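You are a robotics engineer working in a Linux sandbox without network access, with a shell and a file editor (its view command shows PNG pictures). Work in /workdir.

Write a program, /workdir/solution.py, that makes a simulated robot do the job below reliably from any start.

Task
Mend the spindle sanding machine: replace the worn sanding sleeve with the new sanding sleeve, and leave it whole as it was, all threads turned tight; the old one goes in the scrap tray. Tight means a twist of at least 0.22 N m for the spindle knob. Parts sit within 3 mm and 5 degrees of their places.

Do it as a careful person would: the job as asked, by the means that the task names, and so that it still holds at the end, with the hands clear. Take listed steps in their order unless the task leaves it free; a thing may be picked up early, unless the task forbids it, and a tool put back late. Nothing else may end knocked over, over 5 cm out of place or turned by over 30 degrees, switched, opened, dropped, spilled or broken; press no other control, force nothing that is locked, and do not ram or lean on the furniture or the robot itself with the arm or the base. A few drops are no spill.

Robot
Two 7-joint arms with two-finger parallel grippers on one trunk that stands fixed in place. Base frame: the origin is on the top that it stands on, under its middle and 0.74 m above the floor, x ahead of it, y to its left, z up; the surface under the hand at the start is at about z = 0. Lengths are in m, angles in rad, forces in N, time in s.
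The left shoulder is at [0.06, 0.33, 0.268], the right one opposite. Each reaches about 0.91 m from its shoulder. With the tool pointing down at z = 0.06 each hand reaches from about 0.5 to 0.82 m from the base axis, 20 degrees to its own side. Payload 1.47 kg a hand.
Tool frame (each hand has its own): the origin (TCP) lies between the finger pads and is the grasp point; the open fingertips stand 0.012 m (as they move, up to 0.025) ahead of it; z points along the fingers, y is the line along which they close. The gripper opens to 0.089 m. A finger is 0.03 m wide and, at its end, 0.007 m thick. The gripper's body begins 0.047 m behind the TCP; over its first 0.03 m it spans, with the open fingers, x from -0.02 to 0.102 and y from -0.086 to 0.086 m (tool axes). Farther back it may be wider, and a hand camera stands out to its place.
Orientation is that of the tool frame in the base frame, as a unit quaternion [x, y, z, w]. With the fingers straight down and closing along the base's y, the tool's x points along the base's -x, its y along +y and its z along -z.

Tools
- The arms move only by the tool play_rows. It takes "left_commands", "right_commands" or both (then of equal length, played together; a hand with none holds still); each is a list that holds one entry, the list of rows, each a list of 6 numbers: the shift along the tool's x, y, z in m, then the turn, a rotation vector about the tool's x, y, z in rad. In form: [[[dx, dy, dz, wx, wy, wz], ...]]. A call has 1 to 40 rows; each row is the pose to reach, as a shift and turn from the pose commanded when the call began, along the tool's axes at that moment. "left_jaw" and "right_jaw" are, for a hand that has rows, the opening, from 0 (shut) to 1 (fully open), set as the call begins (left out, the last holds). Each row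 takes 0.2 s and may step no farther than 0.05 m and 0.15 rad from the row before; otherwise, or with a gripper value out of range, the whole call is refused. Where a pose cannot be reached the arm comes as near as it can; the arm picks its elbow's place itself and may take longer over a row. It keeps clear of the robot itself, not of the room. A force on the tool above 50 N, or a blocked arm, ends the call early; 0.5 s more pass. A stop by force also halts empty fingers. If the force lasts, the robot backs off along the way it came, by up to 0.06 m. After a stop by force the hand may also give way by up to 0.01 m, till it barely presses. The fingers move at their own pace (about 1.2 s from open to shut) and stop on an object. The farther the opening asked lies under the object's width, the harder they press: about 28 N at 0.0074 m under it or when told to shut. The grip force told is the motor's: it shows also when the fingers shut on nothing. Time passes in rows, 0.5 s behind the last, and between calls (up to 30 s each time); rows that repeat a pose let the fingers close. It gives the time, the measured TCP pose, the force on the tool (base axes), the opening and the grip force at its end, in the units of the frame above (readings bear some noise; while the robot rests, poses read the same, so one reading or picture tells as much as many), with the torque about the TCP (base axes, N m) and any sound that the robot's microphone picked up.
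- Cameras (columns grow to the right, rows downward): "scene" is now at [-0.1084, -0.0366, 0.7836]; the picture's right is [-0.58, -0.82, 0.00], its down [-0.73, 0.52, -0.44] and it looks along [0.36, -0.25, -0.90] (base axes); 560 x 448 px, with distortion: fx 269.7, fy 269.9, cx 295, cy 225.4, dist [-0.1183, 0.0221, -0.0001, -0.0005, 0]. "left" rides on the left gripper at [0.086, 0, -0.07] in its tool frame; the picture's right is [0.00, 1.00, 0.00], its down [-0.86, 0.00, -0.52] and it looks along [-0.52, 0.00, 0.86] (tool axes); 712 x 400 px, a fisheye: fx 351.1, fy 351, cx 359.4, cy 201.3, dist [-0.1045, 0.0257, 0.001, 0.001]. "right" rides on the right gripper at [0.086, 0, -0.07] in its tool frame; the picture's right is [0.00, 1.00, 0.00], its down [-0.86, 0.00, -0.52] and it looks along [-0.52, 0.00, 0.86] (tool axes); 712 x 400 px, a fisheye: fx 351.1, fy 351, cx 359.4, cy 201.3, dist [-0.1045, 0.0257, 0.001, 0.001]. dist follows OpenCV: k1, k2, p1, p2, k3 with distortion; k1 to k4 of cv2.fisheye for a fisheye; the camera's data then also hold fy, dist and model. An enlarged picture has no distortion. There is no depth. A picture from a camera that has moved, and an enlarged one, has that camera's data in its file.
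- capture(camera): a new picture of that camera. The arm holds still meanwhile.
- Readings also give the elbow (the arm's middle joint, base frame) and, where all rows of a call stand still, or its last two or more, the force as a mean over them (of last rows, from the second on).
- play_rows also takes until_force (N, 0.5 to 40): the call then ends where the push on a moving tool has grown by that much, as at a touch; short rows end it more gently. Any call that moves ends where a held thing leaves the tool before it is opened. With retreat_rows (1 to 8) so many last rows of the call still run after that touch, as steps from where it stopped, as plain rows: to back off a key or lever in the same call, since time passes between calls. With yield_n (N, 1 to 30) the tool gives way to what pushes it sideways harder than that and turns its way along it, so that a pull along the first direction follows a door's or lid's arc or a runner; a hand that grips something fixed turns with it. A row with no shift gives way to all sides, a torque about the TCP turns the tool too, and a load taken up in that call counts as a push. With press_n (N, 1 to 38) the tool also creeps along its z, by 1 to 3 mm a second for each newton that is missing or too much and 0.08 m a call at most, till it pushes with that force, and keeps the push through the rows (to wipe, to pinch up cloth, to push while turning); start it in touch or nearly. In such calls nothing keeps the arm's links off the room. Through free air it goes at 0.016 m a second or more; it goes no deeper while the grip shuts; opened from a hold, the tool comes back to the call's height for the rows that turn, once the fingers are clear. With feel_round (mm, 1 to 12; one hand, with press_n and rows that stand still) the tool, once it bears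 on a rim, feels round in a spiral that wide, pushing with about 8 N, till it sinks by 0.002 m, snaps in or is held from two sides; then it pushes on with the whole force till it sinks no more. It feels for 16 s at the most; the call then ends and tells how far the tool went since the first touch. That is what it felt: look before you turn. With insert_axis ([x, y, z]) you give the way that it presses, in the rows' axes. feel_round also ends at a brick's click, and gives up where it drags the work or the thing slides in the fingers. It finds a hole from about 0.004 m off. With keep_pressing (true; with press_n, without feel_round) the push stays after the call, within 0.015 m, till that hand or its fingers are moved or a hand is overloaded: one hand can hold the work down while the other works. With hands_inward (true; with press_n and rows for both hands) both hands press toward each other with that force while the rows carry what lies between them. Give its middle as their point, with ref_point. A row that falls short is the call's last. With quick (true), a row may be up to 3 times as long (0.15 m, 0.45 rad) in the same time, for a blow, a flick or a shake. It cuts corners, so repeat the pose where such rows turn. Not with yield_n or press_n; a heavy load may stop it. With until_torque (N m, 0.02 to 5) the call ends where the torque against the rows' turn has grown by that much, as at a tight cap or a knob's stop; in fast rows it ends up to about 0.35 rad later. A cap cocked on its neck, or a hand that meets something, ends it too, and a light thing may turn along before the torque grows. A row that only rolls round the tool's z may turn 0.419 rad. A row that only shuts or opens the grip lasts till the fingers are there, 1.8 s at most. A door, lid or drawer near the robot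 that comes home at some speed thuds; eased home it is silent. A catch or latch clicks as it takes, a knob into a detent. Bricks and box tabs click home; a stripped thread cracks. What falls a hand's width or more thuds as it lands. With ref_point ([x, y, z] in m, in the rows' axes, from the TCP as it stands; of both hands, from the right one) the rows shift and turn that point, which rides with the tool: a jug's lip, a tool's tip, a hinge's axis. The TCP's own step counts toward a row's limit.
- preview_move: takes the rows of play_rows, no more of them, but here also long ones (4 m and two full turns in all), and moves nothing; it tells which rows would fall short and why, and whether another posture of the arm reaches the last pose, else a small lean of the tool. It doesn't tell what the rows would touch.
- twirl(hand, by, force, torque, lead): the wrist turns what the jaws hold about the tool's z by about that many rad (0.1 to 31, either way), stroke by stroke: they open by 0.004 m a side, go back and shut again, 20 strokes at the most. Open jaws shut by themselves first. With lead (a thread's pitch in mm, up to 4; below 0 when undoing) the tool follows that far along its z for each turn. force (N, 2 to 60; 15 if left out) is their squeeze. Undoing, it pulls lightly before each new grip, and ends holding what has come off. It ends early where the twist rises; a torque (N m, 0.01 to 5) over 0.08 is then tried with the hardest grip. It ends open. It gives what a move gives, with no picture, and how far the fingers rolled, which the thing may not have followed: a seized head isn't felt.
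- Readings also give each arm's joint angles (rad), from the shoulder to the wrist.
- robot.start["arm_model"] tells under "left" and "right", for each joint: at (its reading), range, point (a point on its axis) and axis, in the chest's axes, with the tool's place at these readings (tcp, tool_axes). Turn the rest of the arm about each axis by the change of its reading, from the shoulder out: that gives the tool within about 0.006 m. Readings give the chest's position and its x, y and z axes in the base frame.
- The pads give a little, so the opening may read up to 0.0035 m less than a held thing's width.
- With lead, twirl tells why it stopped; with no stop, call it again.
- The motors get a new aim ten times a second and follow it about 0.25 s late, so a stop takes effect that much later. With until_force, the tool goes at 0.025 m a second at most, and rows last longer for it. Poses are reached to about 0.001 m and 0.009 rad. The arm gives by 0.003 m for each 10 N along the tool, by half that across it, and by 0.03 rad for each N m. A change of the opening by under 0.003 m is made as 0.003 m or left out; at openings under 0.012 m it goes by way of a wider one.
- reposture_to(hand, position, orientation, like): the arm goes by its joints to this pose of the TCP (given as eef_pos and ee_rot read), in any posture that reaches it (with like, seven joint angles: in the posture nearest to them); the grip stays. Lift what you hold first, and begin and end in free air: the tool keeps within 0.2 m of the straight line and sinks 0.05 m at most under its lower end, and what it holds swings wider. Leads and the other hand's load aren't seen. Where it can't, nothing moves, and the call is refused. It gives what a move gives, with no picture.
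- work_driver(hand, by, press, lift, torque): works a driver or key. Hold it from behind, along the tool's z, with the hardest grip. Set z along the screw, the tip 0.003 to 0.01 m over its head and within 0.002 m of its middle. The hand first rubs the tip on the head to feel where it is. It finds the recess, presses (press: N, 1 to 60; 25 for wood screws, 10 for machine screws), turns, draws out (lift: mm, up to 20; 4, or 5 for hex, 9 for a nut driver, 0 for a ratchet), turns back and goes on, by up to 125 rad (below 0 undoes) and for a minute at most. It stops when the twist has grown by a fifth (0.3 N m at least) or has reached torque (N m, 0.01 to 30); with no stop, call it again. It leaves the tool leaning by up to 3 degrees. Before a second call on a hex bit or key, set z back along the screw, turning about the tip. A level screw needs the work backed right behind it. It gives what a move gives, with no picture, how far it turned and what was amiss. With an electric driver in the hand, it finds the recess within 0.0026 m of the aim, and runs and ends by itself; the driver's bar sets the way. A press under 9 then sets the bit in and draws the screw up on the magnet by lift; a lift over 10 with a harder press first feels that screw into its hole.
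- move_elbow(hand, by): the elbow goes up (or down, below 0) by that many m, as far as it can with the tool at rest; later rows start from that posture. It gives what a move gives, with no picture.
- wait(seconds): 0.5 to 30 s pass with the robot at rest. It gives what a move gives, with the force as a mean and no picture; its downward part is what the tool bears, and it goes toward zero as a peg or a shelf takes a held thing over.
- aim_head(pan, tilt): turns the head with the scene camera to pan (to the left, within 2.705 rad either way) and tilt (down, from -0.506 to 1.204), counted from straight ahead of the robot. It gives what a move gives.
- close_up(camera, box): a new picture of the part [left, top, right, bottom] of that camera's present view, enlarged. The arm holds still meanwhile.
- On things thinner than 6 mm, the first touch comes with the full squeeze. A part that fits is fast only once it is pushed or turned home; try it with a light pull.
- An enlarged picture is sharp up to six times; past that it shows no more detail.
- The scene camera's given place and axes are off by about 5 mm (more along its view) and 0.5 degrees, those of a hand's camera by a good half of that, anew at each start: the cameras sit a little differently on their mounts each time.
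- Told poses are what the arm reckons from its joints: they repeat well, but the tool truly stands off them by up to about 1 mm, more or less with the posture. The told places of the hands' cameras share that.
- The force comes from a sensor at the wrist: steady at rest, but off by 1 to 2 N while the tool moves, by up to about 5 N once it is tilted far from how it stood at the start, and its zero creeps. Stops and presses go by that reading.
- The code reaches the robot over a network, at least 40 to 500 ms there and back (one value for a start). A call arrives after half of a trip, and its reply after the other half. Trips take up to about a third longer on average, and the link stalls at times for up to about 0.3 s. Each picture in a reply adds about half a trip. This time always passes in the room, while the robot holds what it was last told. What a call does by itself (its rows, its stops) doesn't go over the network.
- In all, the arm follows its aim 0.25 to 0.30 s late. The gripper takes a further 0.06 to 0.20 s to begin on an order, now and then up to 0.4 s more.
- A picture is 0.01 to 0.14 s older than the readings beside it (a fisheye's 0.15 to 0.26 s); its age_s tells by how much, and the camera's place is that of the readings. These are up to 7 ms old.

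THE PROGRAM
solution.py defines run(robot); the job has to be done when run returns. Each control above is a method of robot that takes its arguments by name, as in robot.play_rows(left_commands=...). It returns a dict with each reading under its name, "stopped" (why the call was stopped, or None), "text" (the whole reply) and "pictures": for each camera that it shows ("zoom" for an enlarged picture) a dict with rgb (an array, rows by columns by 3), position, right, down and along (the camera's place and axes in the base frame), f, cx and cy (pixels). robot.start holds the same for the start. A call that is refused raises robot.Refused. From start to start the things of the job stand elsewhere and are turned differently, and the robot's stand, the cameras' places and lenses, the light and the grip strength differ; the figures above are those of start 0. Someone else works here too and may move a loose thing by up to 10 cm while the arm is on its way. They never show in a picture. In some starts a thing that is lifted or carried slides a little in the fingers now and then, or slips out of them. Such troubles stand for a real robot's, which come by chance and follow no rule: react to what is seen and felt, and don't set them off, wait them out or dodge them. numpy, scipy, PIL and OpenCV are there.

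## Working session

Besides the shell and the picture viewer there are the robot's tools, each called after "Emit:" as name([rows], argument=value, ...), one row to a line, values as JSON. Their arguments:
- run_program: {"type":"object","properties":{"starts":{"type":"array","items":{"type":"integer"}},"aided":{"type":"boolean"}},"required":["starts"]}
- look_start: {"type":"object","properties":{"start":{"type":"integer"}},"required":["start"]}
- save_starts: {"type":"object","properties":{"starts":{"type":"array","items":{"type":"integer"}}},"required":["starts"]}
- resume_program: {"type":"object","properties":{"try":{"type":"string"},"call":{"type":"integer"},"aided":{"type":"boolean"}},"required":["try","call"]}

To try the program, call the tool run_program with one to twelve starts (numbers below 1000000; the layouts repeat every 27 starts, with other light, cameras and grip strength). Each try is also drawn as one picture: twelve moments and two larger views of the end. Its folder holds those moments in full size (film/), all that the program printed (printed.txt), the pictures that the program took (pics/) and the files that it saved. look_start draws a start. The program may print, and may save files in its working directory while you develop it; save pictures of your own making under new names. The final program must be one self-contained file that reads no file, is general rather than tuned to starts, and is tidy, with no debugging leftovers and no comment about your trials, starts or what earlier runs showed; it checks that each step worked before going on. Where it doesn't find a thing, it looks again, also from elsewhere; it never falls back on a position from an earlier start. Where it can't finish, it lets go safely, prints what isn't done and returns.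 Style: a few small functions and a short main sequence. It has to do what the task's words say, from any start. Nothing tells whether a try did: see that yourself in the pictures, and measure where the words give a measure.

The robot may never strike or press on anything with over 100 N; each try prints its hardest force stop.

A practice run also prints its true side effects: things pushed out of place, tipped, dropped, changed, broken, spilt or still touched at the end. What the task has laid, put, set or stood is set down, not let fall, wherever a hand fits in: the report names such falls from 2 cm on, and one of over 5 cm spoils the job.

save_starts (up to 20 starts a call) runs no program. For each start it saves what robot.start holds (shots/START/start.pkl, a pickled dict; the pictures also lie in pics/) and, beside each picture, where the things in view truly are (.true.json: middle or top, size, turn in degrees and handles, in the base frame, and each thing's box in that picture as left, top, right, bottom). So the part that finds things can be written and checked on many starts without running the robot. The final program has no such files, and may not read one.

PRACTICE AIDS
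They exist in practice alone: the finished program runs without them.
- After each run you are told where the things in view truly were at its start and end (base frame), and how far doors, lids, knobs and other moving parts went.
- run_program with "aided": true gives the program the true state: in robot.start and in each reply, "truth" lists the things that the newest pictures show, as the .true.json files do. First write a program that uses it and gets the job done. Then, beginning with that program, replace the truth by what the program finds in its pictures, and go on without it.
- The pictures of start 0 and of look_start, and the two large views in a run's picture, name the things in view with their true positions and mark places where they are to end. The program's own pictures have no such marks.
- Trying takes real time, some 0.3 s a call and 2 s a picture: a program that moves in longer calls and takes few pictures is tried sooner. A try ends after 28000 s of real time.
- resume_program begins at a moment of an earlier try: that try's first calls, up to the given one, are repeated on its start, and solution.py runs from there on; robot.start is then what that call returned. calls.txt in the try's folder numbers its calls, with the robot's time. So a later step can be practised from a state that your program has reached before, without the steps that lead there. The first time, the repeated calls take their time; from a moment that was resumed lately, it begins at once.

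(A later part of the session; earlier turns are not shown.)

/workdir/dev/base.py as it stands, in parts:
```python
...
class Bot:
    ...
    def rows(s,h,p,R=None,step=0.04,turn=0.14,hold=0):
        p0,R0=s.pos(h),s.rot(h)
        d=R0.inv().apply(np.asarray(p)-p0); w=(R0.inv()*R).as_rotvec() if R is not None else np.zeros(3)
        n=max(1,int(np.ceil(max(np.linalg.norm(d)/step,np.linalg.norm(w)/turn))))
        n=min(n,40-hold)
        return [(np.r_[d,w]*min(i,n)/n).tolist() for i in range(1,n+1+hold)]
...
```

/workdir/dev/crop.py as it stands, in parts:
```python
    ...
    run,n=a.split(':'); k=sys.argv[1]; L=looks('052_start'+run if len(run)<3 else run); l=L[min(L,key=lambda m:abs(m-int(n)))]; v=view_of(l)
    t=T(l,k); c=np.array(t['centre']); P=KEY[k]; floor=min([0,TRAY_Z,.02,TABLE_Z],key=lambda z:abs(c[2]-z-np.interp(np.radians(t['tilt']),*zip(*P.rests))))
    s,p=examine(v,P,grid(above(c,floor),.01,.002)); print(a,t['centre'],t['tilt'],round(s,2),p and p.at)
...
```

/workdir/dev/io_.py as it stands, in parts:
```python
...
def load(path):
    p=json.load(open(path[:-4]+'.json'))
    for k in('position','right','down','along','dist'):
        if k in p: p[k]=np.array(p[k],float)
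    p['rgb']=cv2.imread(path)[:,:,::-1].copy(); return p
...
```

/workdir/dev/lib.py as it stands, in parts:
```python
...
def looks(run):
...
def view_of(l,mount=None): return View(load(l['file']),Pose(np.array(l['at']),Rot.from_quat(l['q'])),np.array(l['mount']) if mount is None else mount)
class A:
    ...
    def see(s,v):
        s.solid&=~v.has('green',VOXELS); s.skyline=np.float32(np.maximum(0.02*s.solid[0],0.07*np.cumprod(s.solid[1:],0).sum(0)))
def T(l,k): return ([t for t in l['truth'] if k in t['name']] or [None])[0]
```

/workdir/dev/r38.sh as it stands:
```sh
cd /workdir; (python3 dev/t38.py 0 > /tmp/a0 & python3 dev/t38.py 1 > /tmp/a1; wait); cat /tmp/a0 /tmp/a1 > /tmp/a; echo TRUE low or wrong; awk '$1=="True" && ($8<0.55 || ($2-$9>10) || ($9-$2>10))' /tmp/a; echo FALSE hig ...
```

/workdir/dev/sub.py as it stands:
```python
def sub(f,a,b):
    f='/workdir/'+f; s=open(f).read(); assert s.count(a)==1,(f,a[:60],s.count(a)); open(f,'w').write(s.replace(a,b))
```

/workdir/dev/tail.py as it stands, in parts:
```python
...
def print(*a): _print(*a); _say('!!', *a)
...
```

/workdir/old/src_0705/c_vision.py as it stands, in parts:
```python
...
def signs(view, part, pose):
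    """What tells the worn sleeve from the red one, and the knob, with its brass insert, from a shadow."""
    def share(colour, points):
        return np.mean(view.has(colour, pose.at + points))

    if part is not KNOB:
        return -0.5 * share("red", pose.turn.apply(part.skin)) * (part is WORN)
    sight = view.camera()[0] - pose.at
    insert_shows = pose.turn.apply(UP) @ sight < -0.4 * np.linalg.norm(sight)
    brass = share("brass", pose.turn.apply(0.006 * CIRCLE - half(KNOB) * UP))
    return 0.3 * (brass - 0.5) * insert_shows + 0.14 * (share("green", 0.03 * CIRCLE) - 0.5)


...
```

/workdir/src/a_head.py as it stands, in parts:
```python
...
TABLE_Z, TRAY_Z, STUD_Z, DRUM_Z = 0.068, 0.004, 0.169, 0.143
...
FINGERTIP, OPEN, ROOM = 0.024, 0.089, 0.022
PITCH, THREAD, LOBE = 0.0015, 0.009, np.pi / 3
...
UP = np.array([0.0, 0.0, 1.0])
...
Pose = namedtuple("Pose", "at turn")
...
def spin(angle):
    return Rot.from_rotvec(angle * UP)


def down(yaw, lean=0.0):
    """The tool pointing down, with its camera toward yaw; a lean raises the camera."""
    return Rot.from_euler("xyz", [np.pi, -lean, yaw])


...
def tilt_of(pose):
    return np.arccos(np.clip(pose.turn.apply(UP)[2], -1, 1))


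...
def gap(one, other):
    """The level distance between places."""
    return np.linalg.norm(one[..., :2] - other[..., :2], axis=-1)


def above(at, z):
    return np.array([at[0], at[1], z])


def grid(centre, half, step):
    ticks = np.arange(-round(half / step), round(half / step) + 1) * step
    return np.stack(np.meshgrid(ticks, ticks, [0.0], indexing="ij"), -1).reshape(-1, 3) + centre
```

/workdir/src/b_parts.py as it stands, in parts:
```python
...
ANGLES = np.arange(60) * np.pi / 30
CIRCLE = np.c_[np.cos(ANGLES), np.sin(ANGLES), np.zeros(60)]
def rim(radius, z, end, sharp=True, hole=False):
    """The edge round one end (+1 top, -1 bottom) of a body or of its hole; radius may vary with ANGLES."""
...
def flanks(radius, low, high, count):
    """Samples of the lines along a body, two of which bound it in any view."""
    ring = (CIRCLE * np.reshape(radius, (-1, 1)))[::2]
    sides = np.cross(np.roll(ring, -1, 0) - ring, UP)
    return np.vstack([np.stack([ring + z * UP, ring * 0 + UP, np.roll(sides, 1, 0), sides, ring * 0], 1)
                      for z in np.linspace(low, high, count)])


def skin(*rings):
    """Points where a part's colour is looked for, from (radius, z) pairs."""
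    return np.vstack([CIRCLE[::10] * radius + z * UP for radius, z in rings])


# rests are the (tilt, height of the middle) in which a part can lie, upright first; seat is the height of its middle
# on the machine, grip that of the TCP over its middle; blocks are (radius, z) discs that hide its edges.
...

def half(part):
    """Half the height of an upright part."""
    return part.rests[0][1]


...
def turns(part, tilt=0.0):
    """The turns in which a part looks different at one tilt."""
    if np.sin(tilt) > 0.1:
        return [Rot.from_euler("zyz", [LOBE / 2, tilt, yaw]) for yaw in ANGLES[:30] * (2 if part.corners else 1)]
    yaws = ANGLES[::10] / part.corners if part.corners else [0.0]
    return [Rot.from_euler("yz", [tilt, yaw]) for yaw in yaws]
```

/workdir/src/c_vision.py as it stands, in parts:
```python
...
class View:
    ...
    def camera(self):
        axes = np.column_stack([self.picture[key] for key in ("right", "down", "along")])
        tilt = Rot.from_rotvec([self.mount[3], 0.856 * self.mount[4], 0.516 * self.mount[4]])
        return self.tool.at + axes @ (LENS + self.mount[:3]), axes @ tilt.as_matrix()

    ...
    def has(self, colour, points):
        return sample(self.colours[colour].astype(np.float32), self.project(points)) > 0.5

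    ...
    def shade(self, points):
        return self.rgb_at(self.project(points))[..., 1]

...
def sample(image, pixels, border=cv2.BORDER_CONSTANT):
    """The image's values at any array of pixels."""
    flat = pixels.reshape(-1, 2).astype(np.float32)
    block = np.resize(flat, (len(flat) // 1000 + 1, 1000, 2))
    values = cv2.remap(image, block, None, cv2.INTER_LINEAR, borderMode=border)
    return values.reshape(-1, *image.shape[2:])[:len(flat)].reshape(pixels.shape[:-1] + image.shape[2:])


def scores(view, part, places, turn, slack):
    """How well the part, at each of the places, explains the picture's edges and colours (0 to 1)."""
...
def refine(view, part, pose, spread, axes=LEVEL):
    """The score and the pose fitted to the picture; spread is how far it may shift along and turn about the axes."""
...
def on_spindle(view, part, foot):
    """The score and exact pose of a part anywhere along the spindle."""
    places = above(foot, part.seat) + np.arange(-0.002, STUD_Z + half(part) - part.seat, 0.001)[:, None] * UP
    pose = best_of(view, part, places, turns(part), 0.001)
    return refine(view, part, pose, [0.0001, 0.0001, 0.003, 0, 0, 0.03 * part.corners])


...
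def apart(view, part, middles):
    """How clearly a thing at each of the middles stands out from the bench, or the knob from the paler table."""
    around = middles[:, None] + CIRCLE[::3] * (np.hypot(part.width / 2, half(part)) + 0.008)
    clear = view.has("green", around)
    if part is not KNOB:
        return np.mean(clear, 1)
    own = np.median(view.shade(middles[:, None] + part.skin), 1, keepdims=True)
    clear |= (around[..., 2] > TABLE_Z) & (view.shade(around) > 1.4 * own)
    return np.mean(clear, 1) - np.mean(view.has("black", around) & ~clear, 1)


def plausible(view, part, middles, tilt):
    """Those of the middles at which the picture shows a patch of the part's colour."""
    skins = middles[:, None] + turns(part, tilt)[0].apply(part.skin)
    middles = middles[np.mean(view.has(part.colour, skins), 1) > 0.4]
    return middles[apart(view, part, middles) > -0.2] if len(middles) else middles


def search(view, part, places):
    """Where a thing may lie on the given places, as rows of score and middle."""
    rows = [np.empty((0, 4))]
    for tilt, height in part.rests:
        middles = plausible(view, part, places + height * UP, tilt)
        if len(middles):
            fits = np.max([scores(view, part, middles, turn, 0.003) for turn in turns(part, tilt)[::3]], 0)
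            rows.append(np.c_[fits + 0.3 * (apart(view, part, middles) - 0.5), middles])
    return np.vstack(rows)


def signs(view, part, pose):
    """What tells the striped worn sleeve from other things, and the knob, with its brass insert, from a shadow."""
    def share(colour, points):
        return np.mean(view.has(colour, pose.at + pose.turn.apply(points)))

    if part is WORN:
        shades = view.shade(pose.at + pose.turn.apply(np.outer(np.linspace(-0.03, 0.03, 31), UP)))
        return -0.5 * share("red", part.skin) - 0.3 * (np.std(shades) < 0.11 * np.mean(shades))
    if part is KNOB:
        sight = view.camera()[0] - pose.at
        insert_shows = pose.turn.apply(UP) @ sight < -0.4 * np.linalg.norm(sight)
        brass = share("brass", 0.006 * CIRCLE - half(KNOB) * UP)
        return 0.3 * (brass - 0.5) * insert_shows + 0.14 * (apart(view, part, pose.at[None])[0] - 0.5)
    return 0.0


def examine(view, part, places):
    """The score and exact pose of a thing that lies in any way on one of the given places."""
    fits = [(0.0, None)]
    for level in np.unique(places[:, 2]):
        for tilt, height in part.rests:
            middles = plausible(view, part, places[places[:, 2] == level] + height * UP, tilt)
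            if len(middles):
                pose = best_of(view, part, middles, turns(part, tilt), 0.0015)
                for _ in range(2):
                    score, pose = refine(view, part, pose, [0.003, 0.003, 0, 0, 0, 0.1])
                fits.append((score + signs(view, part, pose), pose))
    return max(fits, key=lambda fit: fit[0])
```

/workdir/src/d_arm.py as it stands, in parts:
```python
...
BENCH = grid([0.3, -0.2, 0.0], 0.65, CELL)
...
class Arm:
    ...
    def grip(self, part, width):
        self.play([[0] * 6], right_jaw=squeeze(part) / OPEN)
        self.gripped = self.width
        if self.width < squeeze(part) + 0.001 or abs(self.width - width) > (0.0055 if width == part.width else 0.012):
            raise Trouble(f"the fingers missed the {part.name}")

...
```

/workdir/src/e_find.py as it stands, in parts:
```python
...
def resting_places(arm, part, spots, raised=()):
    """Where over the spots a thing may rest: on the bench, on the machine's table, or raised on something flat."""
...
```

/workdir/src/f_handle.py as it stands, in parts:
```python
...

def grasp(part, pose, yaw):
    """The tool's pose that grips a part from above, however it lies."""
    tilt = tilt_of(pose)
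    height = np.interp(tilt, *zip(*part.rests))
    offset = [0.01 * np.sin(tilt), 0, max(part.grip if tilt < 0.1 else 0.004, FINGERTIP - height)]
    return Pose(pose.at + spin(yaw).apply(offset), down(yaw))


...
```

```bash
cd /workdir; mkdir -p old/src_0845; cp src/* old/src_0845/; python3 - <<'E'
import sys,re,glob; sys.path.insert(0,'dev')
from sub import sub
B='src/b_parts.py'; C='src/c_vision.py'; F='src/f_handle.py'; E_='src/e_find.py'
s=open(B).read(); a=s.index('# rests are'); b=s.index('def half')
s=s[:a]+'''def band(radius, z):
    """A marking round a body."""
    return np.stack([CIRCLE * radius + z * UP, np.cross(UP, CIRCLE), CIRCLE, CIRCLE, CIRCLE * 0 + 1], 1)[::2]


# rests are the ways a part can lie, upright first: its tilt, the height of its middle, and that of the TCP over it.
# On the spindle its middle is at seat, and the TCP higher by grip. blocks are (radius, z) discs that hide its edges.
Part = namedtuple("Part", "name colour edges skin width rests seat grip corners blocks", defaults=(0, 0, 0, ()))
STAR = 0.0189 + 0.0016 * np.cos(6 * ANGLES)
DISC = Part("machine", "purple", rim(0.0438, 0, 1), skin((0.032, 0), (0.039, 0)), width=0.088,
            rests=[(0, TABLE_Z, 0)], seat=TABLE_Z, blocks=[(0.025, z) for z in np.arange(0.02, 0.12, 0.015)])
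TRAY = Part("tray", "yellow", rim(0.065 / np.sum(CIRCLE ** 10, 1) ** 0.1, 0.015, 1), skin((0.035, 0), (0.055, 0.01)),
            width=0.13, rests=[(0, 0.015, 0)], corners=4)
NEW = Part("new sleeve", "red",
           np.vstack([rim(r, end * 0.0375, end, r < 0.02, r < 0.02) for r in (0.022, 0.0198) for end in (1, -1)]
                     + [flanks(0.022, -0.034, 0.034, 15)]),
           skin((0.016, -0.028), (0.016, -0.014), (0.016, 0.0)), width=0.044,
           rests=[(0, 0.0375, 0.0375), (1.2, 0.034, 0.016), (np.pi / 2, 0.0215, 0.004)], seat=0.1055, grip=0.0375)
WORN = NEW._replace(name="worn sleeve", colour="tan", edges=np.vstack(
    [NEW.edges] + [band(0.022, end * z) for end in (1, -1) for z in (0.012, 0.0207, 0.0312)]))
WASHER = Part("washer", "steel",
              np.vstack([edge for end in (1, -1) for edge in (rim(0.0239, end * 0.0045, end),
                                                              rim(0.0055, end * 0.0045, end, hole=True)[::3])]),
              skin((0.011, 0.0045), (0.018, 0.0045)), width=0.048, rests=[(0, 0.0045, 0.0195)], seat=0.1483, grip=0.013)
KNOB = Part("knob", "black",
            np.vstack([rim(STAR, 0.0107, 1, False), rim(STAR, -0.0007, -1, False), flanks(STAR, 0.001, 0.009, 7),
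                       rim(0.0125, -0.0127, -1, False), flanks(0.0125, -0.012, -0.004, 7),
                       rim(0.0075, -0.013, -1, hole=True)[::3]]),
            skin((0.009, -0.0015), (0.014, -0.0015)), width=0.037,
            rests=[(0, 0.013, 0.017), (1.06, 0.017, 0.007), (np.pi / 2, 0.018, 0.006), (np.pi, 0.013, 0.011)],
            seat=0.166, grip=0.017, corners=6, blocks=[(0.019, 0.0), (0.0125, -0.0124)])


'''+s[b:]
open(B,'w').write(s)
sub(B,'''        return [Rot.from_euler("zyz", [LOBE / 2, tilt, yaw]) for yaw in ANGLES[:30] * (2 if part.corners else 1)]
''','''        yaws = ANGLES[::2] if part.corners else ANGLES[:30 if tilt > 1.5 else 60]
        return [Rot.from_euler("zyz", [LOBE / 2, tilt, yaw]) for yaw in yaws]
''')
s=open(C).read().replace('for tilt, height in part.rests','for tilt, height, _ in part.rests'); open(C,'w').write(s)
sub(C,'''                for _ in range(2):
                    score, pose = refine(view, part, pose, [0.003, 0.003, 0, 0, 0, 0.1])''','''                leaning = 0.1 < tilt < 1.5 and not part.corners
                for _ in range(2):
                    score, pose = refine(view, part, pose, [0.003, 0.003, *leaning * np.array([0.002, 0.05, 0.05]), 0.1])''')
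sub(C,'''    if part is WORN:
        shades = view.shade(pose.at + pose.turn.apply(np.outer(np.linspace(-0.03, 0.03, 31), UP)))
        return -0.5 * share("red", part.skin) - 0.3 * (np.std(shades) < 0.11 * np.mean(shades))
    if part is KNOB:
        sight = view.camera()[0] - pose.at
        insert_shows = pose.turn.apply(UP) @ sight < -0.4 * np.linalg.norm(sight)
        brass = share("brass", 0.006 * CIRCLE - half(KNOB) * UP)
        return 0.3 * (brass - 0.5) * insert_shows + 0.14 * (apart(view, part, pose.at[None])[0] - 0.5)
    return 0.0
''','''    if part is not KNOB:
        return -0.5 * share("red", part.skin) * (part is WORN)
    sight = view.camera()[0] - pose.at
    insert_shows = pose.turn.apply(UP) @ sight < -0.4 * np.linalg.norm(sight)
    brass = share("brass", 0.006 * CIRCLE - half(KNOB) * UP)
    return 0.3 * (brass - 0.5) * insert_shows + 0.14 * (apart(view, part, pose.at[None])[0] - 0.5)
''')
sub(C,'the striped worn sleeve from other things','the worn sleeve from the red one')
sub(F,'''def grasp(part, pose, yaw):
    """The tool's pose that grips a part from above, however it lies."""
    tilt = tilt_of(pose)
    height = np.interp(tilt, *zip(*part.rests))
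    offset = [0.01 * np.sin(tilt), 0, max(part.grip if tilt < 0.1 else 0.004, FINGERTIP - height)]
    return Pose(pose.at + spin(yaw).apply(offset), down(yaw))
''','''def grasp(part, pose, yaw, aside=False):
    """The tool's pose that grips a part from above, however it lies; aside, with the edges of the pads."""
    tilt, _, height = min(part.rests, key=lambda rest: abs(rest[0] - tilt_of(pose)))
    return Pose(pose.at + spin(yaw).apply([0.011 if aside else 0.01 * np.sin(tilt), 0, height]), down(yaw))
''')
for f in glob.glob('dev/*.py'):
    s=open(f).read(); t=s.replace('*zip(*P.rests)','*list(zip(*P.rests))[:2]')
    if t!=s: open(f,'w').write(t)
E
cat > dev/t40.py <<'E'
exec(open('dev/lib.py').read())
import pickle
S=[s for s in pickle.load(open('dev/set.pkl','rb')) if s['part']=='worn sleeve' and s['score']>.2][int(sys.argv[1])::2]
for s in S:
    v=view_of(s['l']); P=WORN; t=s['t']
    near=t and gap(np.array(t['centre']),s['at'])<0.03
    c=np.array(t['centre']) if near else s['at']
    lv=[TABLE_Z] if c[2]>0.07 else [0,TRAY_Z,.012,.02]
    sc,p=examine(v,P,np.vstack([grid(above(c,z),.008,.002) for z in lv]))
    print(bool(near),t and min(t['tilt'],180-t['tilt']),lv[0],'old',s['score'],s['tilt'],'new %.2f'%sc,p and round(np.degrees(tilt_of(p))),p and near and (1e3*(p.at-c)).round(),s['run'],s['n'],flush=True)
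E
sed 's/t38/t40/g; s/\$8<0.55/$8<0.6/' dev/r38.sh > dev/r40.sh; time bash dev/r40.sh
```

```text
TRUE low or wrong
True 90 0.068 old 0.61 90 new 0.57 90 [ 0. -0.  1.] 052_start21 294
True 0 0.068 old 0.51 90 new 0.59 0 [-0.  0. -0.] 052_start9 256
FALSE high
False 0 0 old 0.36 0 new 0.37 0 False 052_start7 178
False 90 0 old 0.27 90 new 0.37 90 False 054_start10 266
False 90 0 old 0.26 90 new 0.37 90 False 054_start10 280
False 90 0 old 0.57 90 new 0.39 90 False 054_start10 303
False 90 0 old 0.56 90 new 0.39 90 False 054_start10 341
False 65 0 old 0.42 90 new 0.44 65 False 054_start14 521
False 90 0 old 0.31 90 new 0.40 90 False 054_start6 170
False 90 0 old 0.54 90 new 0.42 90 False 054_start6 210
False 0 0 old 0.34 90 new 0.40 73 False 052_start10 187
False 0 0.068 old 0.53 90 new 0.37 90 False 052_start10 197
False 90 0 old 0.26 90 new 0.37 90 False 054_start10 274
False 90 0 old 0.55 90 new 0.38 90 False 054_start10 322
False 90 0 old 0.57 90 new 0.39 90 False 054_start10 360
False 65 0 old 0.36 90 new 0.39 65 False 054_start14 415
False 65 0 old 0.48 90 new 0.37 90 False 054_start14 462
False 65 0 old 0.54 90 new 0.39 90 False 054_start14 473
False 65 0 old 0.51 90 new 0.40 90 False 054_start14 516
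False 74 0 old 0.44 0 new 0.38 0 False 054_start24 167
False 90 0 old 0.59 90 new 0.44 90 False 054_start6 226
162 /tmp/a
real	4m17.628s
user	8m30.491s
sys	0m0.374s
```

```bash
cd /workdir; cat > dev/t41.py <<'E'
exec(open('dev/lib.py').read())
import re,os
out=[]
for d in sorted(glob.glob('runs/04[68]*')+glob.glob('runs/05[24]*')):
    if not os.path.exists(d+'/looks.json') or sorted(glob.glob(d+'*'))[0]!=d: continue
    L=looks(d[5:]); lines=open(d+'/log.txt').read().split('\n')
    for a,m,b in zip(lines,lines[1:],lines[2:]):
        n=re.match(r'\s*#(\d+) capture',a); k=re.match(r' \* on_spindle worn sleeve (\d\.\d\d) \[(.*?)\]',b)
        if n and k and int(n[1]) in L:
            at=np.array(k[2].split(),float); s,p=on_spindle(view_of(L[int(n[1])]),WORN,at); out.append((float(k[1]),round(float(s),2),round(float(p.at[2]-.1055)*1e3,1)))
print(sorted(out))
E
python3 dev/t41.py
cat > dev/t42.py <<'E'
exec(open('dev/lib.py').read())
import re,os
key,P={'worn':('worn',WORN),'knob':('knob',KNOB)}[sys.argv[1]]
for d in sorted(glob.glob('runs/05[24]*'))[int(sys.argv[2])::2]:
    if sorted(glob.glob(d+'*'))[0]!=d: continue
    L=looks(d[5:]); lines=open(d+'/log.txt').read().split('\n'); want=[]
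    for a,b in zip(lines,lines[1:]):
        n=re.match(r'\s*#(\d+) capture',a)
        if n and b.startswith(' * search '+key) and int(n[1]) in L: want.append(int(n[1]))
    want=want[:3]; arm=A(); res=[]
    if not want: continue
    st=[json.loads(l[9:]) for l in lines if l.startswith('   STATE')]; arm.known={k:np.array(v) for k,v in st[0]['known'].items()}
    for n,l in L.items():
        if n>max(want): break
        if l['zoom']: continue
        v=view_of(l); arm.see(v)
        if n in want:
            t=T(l,key); 
            if not t: res.append('-'); continue
            c=np.array(t['centre']); t0=time.time(); rows=search(v,P,resting_places(arm,P,BENCH)); dt=time.time()-t0
            for o in l['truth']:
                if key not in o['name'] and any(k in o['name'] for k in('knob','washer','sanding sleeve')): rows=rows[gap(rows[:,1:],np.array(o['centre']))>.025]
            g=gap(rows[:,1:],c); res.append(f"{rows[g<.025,0].max(initial=0):.2f}/{rows[g>.04,0].max(initial=0):.2f}")
    print(d[5:],t and (t['centre'],t['tilt']),res,round(dt),flush=True)
E
(python3 dev/t42.py worn 0 & python3 dev/t42.py worn 1; wait)
```

```text
[(0.31, 0.27, -3.4), (0.32, 0.27, -3.5), (0.33, 0.29, -4.2), (0.35, 0.28, -4.0), (0.68, 0.76, -1.4), (0.69, 0.76, -1.1), (0.69, 0.76, -0.9), (0.73, 0.74, -1.4), (0.73, 0.75, -1.0), (0.73, 0.75, -0.9), (0.74, 0.76, -1.0), (0.74, 0.76, -0.8), (0.75, 0.74, -0.9), (0.75, 0.75, -1.5), (0.75, 0.76, -0.8), (0.75, 0.77, -1.4), (0.75, 0.77, -1.2), (0.76, 0.75, -1.1), (0.76, 0.75, -0.4), (0.76, 0.76, -1.7), (0.76, 0.76, -1.2), (0.76, 0.76, -1.1), (0.76, 0.76, -1.0), (0.76, 0.76, -0.8), (0.76, 0.76, -0.7), (0.77, 0.75, -0.5), (0.77, 0.76, -1.5), (0.77, 0.76, -1.4), (0.77, 0.76, -1.1), (0.77, 0.76, -0.9), (0.77, 0.77, -1.3), (0.77, 0.77, -0.9), (0.78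, 0.77, -1.2)]
052_start10 ([0.285, -0.215, 0.106], 0) ['0.43/0.53', '0.48/0.43'] 20
052_start5 ([0.24, -0.358, 0.021], 90) ['0.55/0.58'] 72
052_start18 ([0.308, -0.171, 0.021], 90) ['0.59/0.54'] 40
052_start7 ([0.281, -0.211, 0.106], 0) ['0.42/0.46', '0.44/0.54'] 17
052_start21 ([0.293, -0.188, 0.089], 90) ['0.39/0.54', '0.39/0.56'] 16
054_start13 ([0.347, -0.508, 0.021], 90) ['0.50/0.57'] 48
054_start21 ([0.303, -0.364, 0.021], 90) ['0.70/0.57'] 51
054_start10 ([0.303, -0.228, 0.089], 90) ['0.42/0.51', '0.41/0.55', '0.42/0.51'] 24
054_start25 ([0.331, -0.291, 0.106], 0) ['0.39/0.51'] 43
054_start14 ([0.313, -0.59, 0.039], 65) ['0.54/0.56', '0.55/0.47', '0.37/0.46'] 27
054_start6 ([0.174, -0.346, 0.021], 90) ['0.51/0.56', '0.55/0.54', '0.56/0.52'] 24
054_start22 ([0.318, -0.37, 0.021], 90) ['0.65/0.54'] 40
054_start24 ([0.202, -0.549, 0.035], 74) ['0.41/0.48', '0.51/0.55', '0.00/0.52'] 12
054_start5 ([0.299, -0.34, 0.038], 0) ['0.68/0.54'] 22
```

```bash
cd /workdir; python3 - <<'E'
import sys,re,glob; sys.path.insert(0,'dev')
from sub import sub
C='src/c_vision.py'
s=open(C).read(); a=s.index('def search'); b=s.index('def signs')
s=s[:a]+'''def banded(view, middles, turn):
    """At which of the middles the worn sleeve would show a pale waist between two dark bands."""
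    axis, sight = turn.apply(UP), view.camera()[0] - middles
    side = sight - np.outer(sight @ axis, axis)
    waist = middles + WORN.width / 2 * side / np.linalg.norm(side, axis=1, keepdims=True)
    bands = waist + np.reshape([-0.026, 0.026], (2, 1, 1)) * axis
    return np.all((view.shade(bands) < 0.7 * view.shade(waist)) & ~view.has("green", bands), 0)


def search(view, part, places):
    """Where a thing may lie on the given places, as rows of score and middle."""
    rows = [np.empty((0, 4))]
    for tilt, height, _ in part.rests:
        middles = plausible(view, part, places + height * UP, tilt)
        for turn in turns(part, tilt)[::3]:
            some = middles[banded(view, middles, turn)] if part is WORN else middles
            if len(some):
                rows.append(np.c_[scores(view, part, some, turn, 0.003) + 0.3 * (apart(view, part, some) - 0.5), some])
    return np.vstack(rows)


'''+s[b:]
open(C,'w').write(s)
E
python3 - <<'E'
exec(open('/workdir/dev/lib.py').read())
print(sample(np.zeros((5,5),np.float32),np.zeros((0,2))).shape, sample(np.zeros((5,5,4),np.float32),np.zeros((2,0,2))).shape)
E
(python3 dev/t42.py worn 0 & python3 dev/t42.py worn 1; wait)
```

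```text
(0,) (2, 0, 4)
052_start10 ([0.285, -0.215, 0.106], 0) ['0.43/0.38', '0.48/0.33'] 1
052_start18 ([0.308, -0.171, 0.021], 90) ['0.59/0.31'] 2
052_start5 ([0.24, -0.358, 0.021], 90) ['0.55/0.32'] 4
052_start21 ([0.293, -0.188, 0.089], 90) ['0.39/0.39', '0.39/0.44'] 0
052_start7 ([0.281, -0.211, 0.106], 0) ['0.42/0.31', '0.44/0.47'] 0
054_start10 ([0.303, -0.228, 0.089], 90) ['0.40/0.36', '0.40/0.52', '0.42/0.39'] 1
054_start13 ([0.347, -0.508, 0.021], 90) ['0.48/0.38'] 2
054_start21 ([0.303, -0.364, 0.021], 90) ['0.70/0.30'] 3
054_start14 ([0.313, -0.59, 0.039], 65) ['0.54/0.32', '0.44/0.47', '0.25/0.32'] 1
054_start25 ([0.331, -0.291, 0.106], 0) ['0.34/0.33'] 1
054_start22 ([0.318, -0.37, 0.021], 90) ['0.65/0.28'] 3
054_start24 ([0.202, -0.549, 0.035], 74) ['0.37/0.29', '0.46/0.48', '0.00/0.29'] 1
054_start6 ([0.174, -0.346, 0.021], 90) ['0.49/0.32', '0.49/0.38', '0.49/0.36'] 1
054_start5 ([0.299, -0.34, 0.038], 0) ['0.68/0.35'] 1
```

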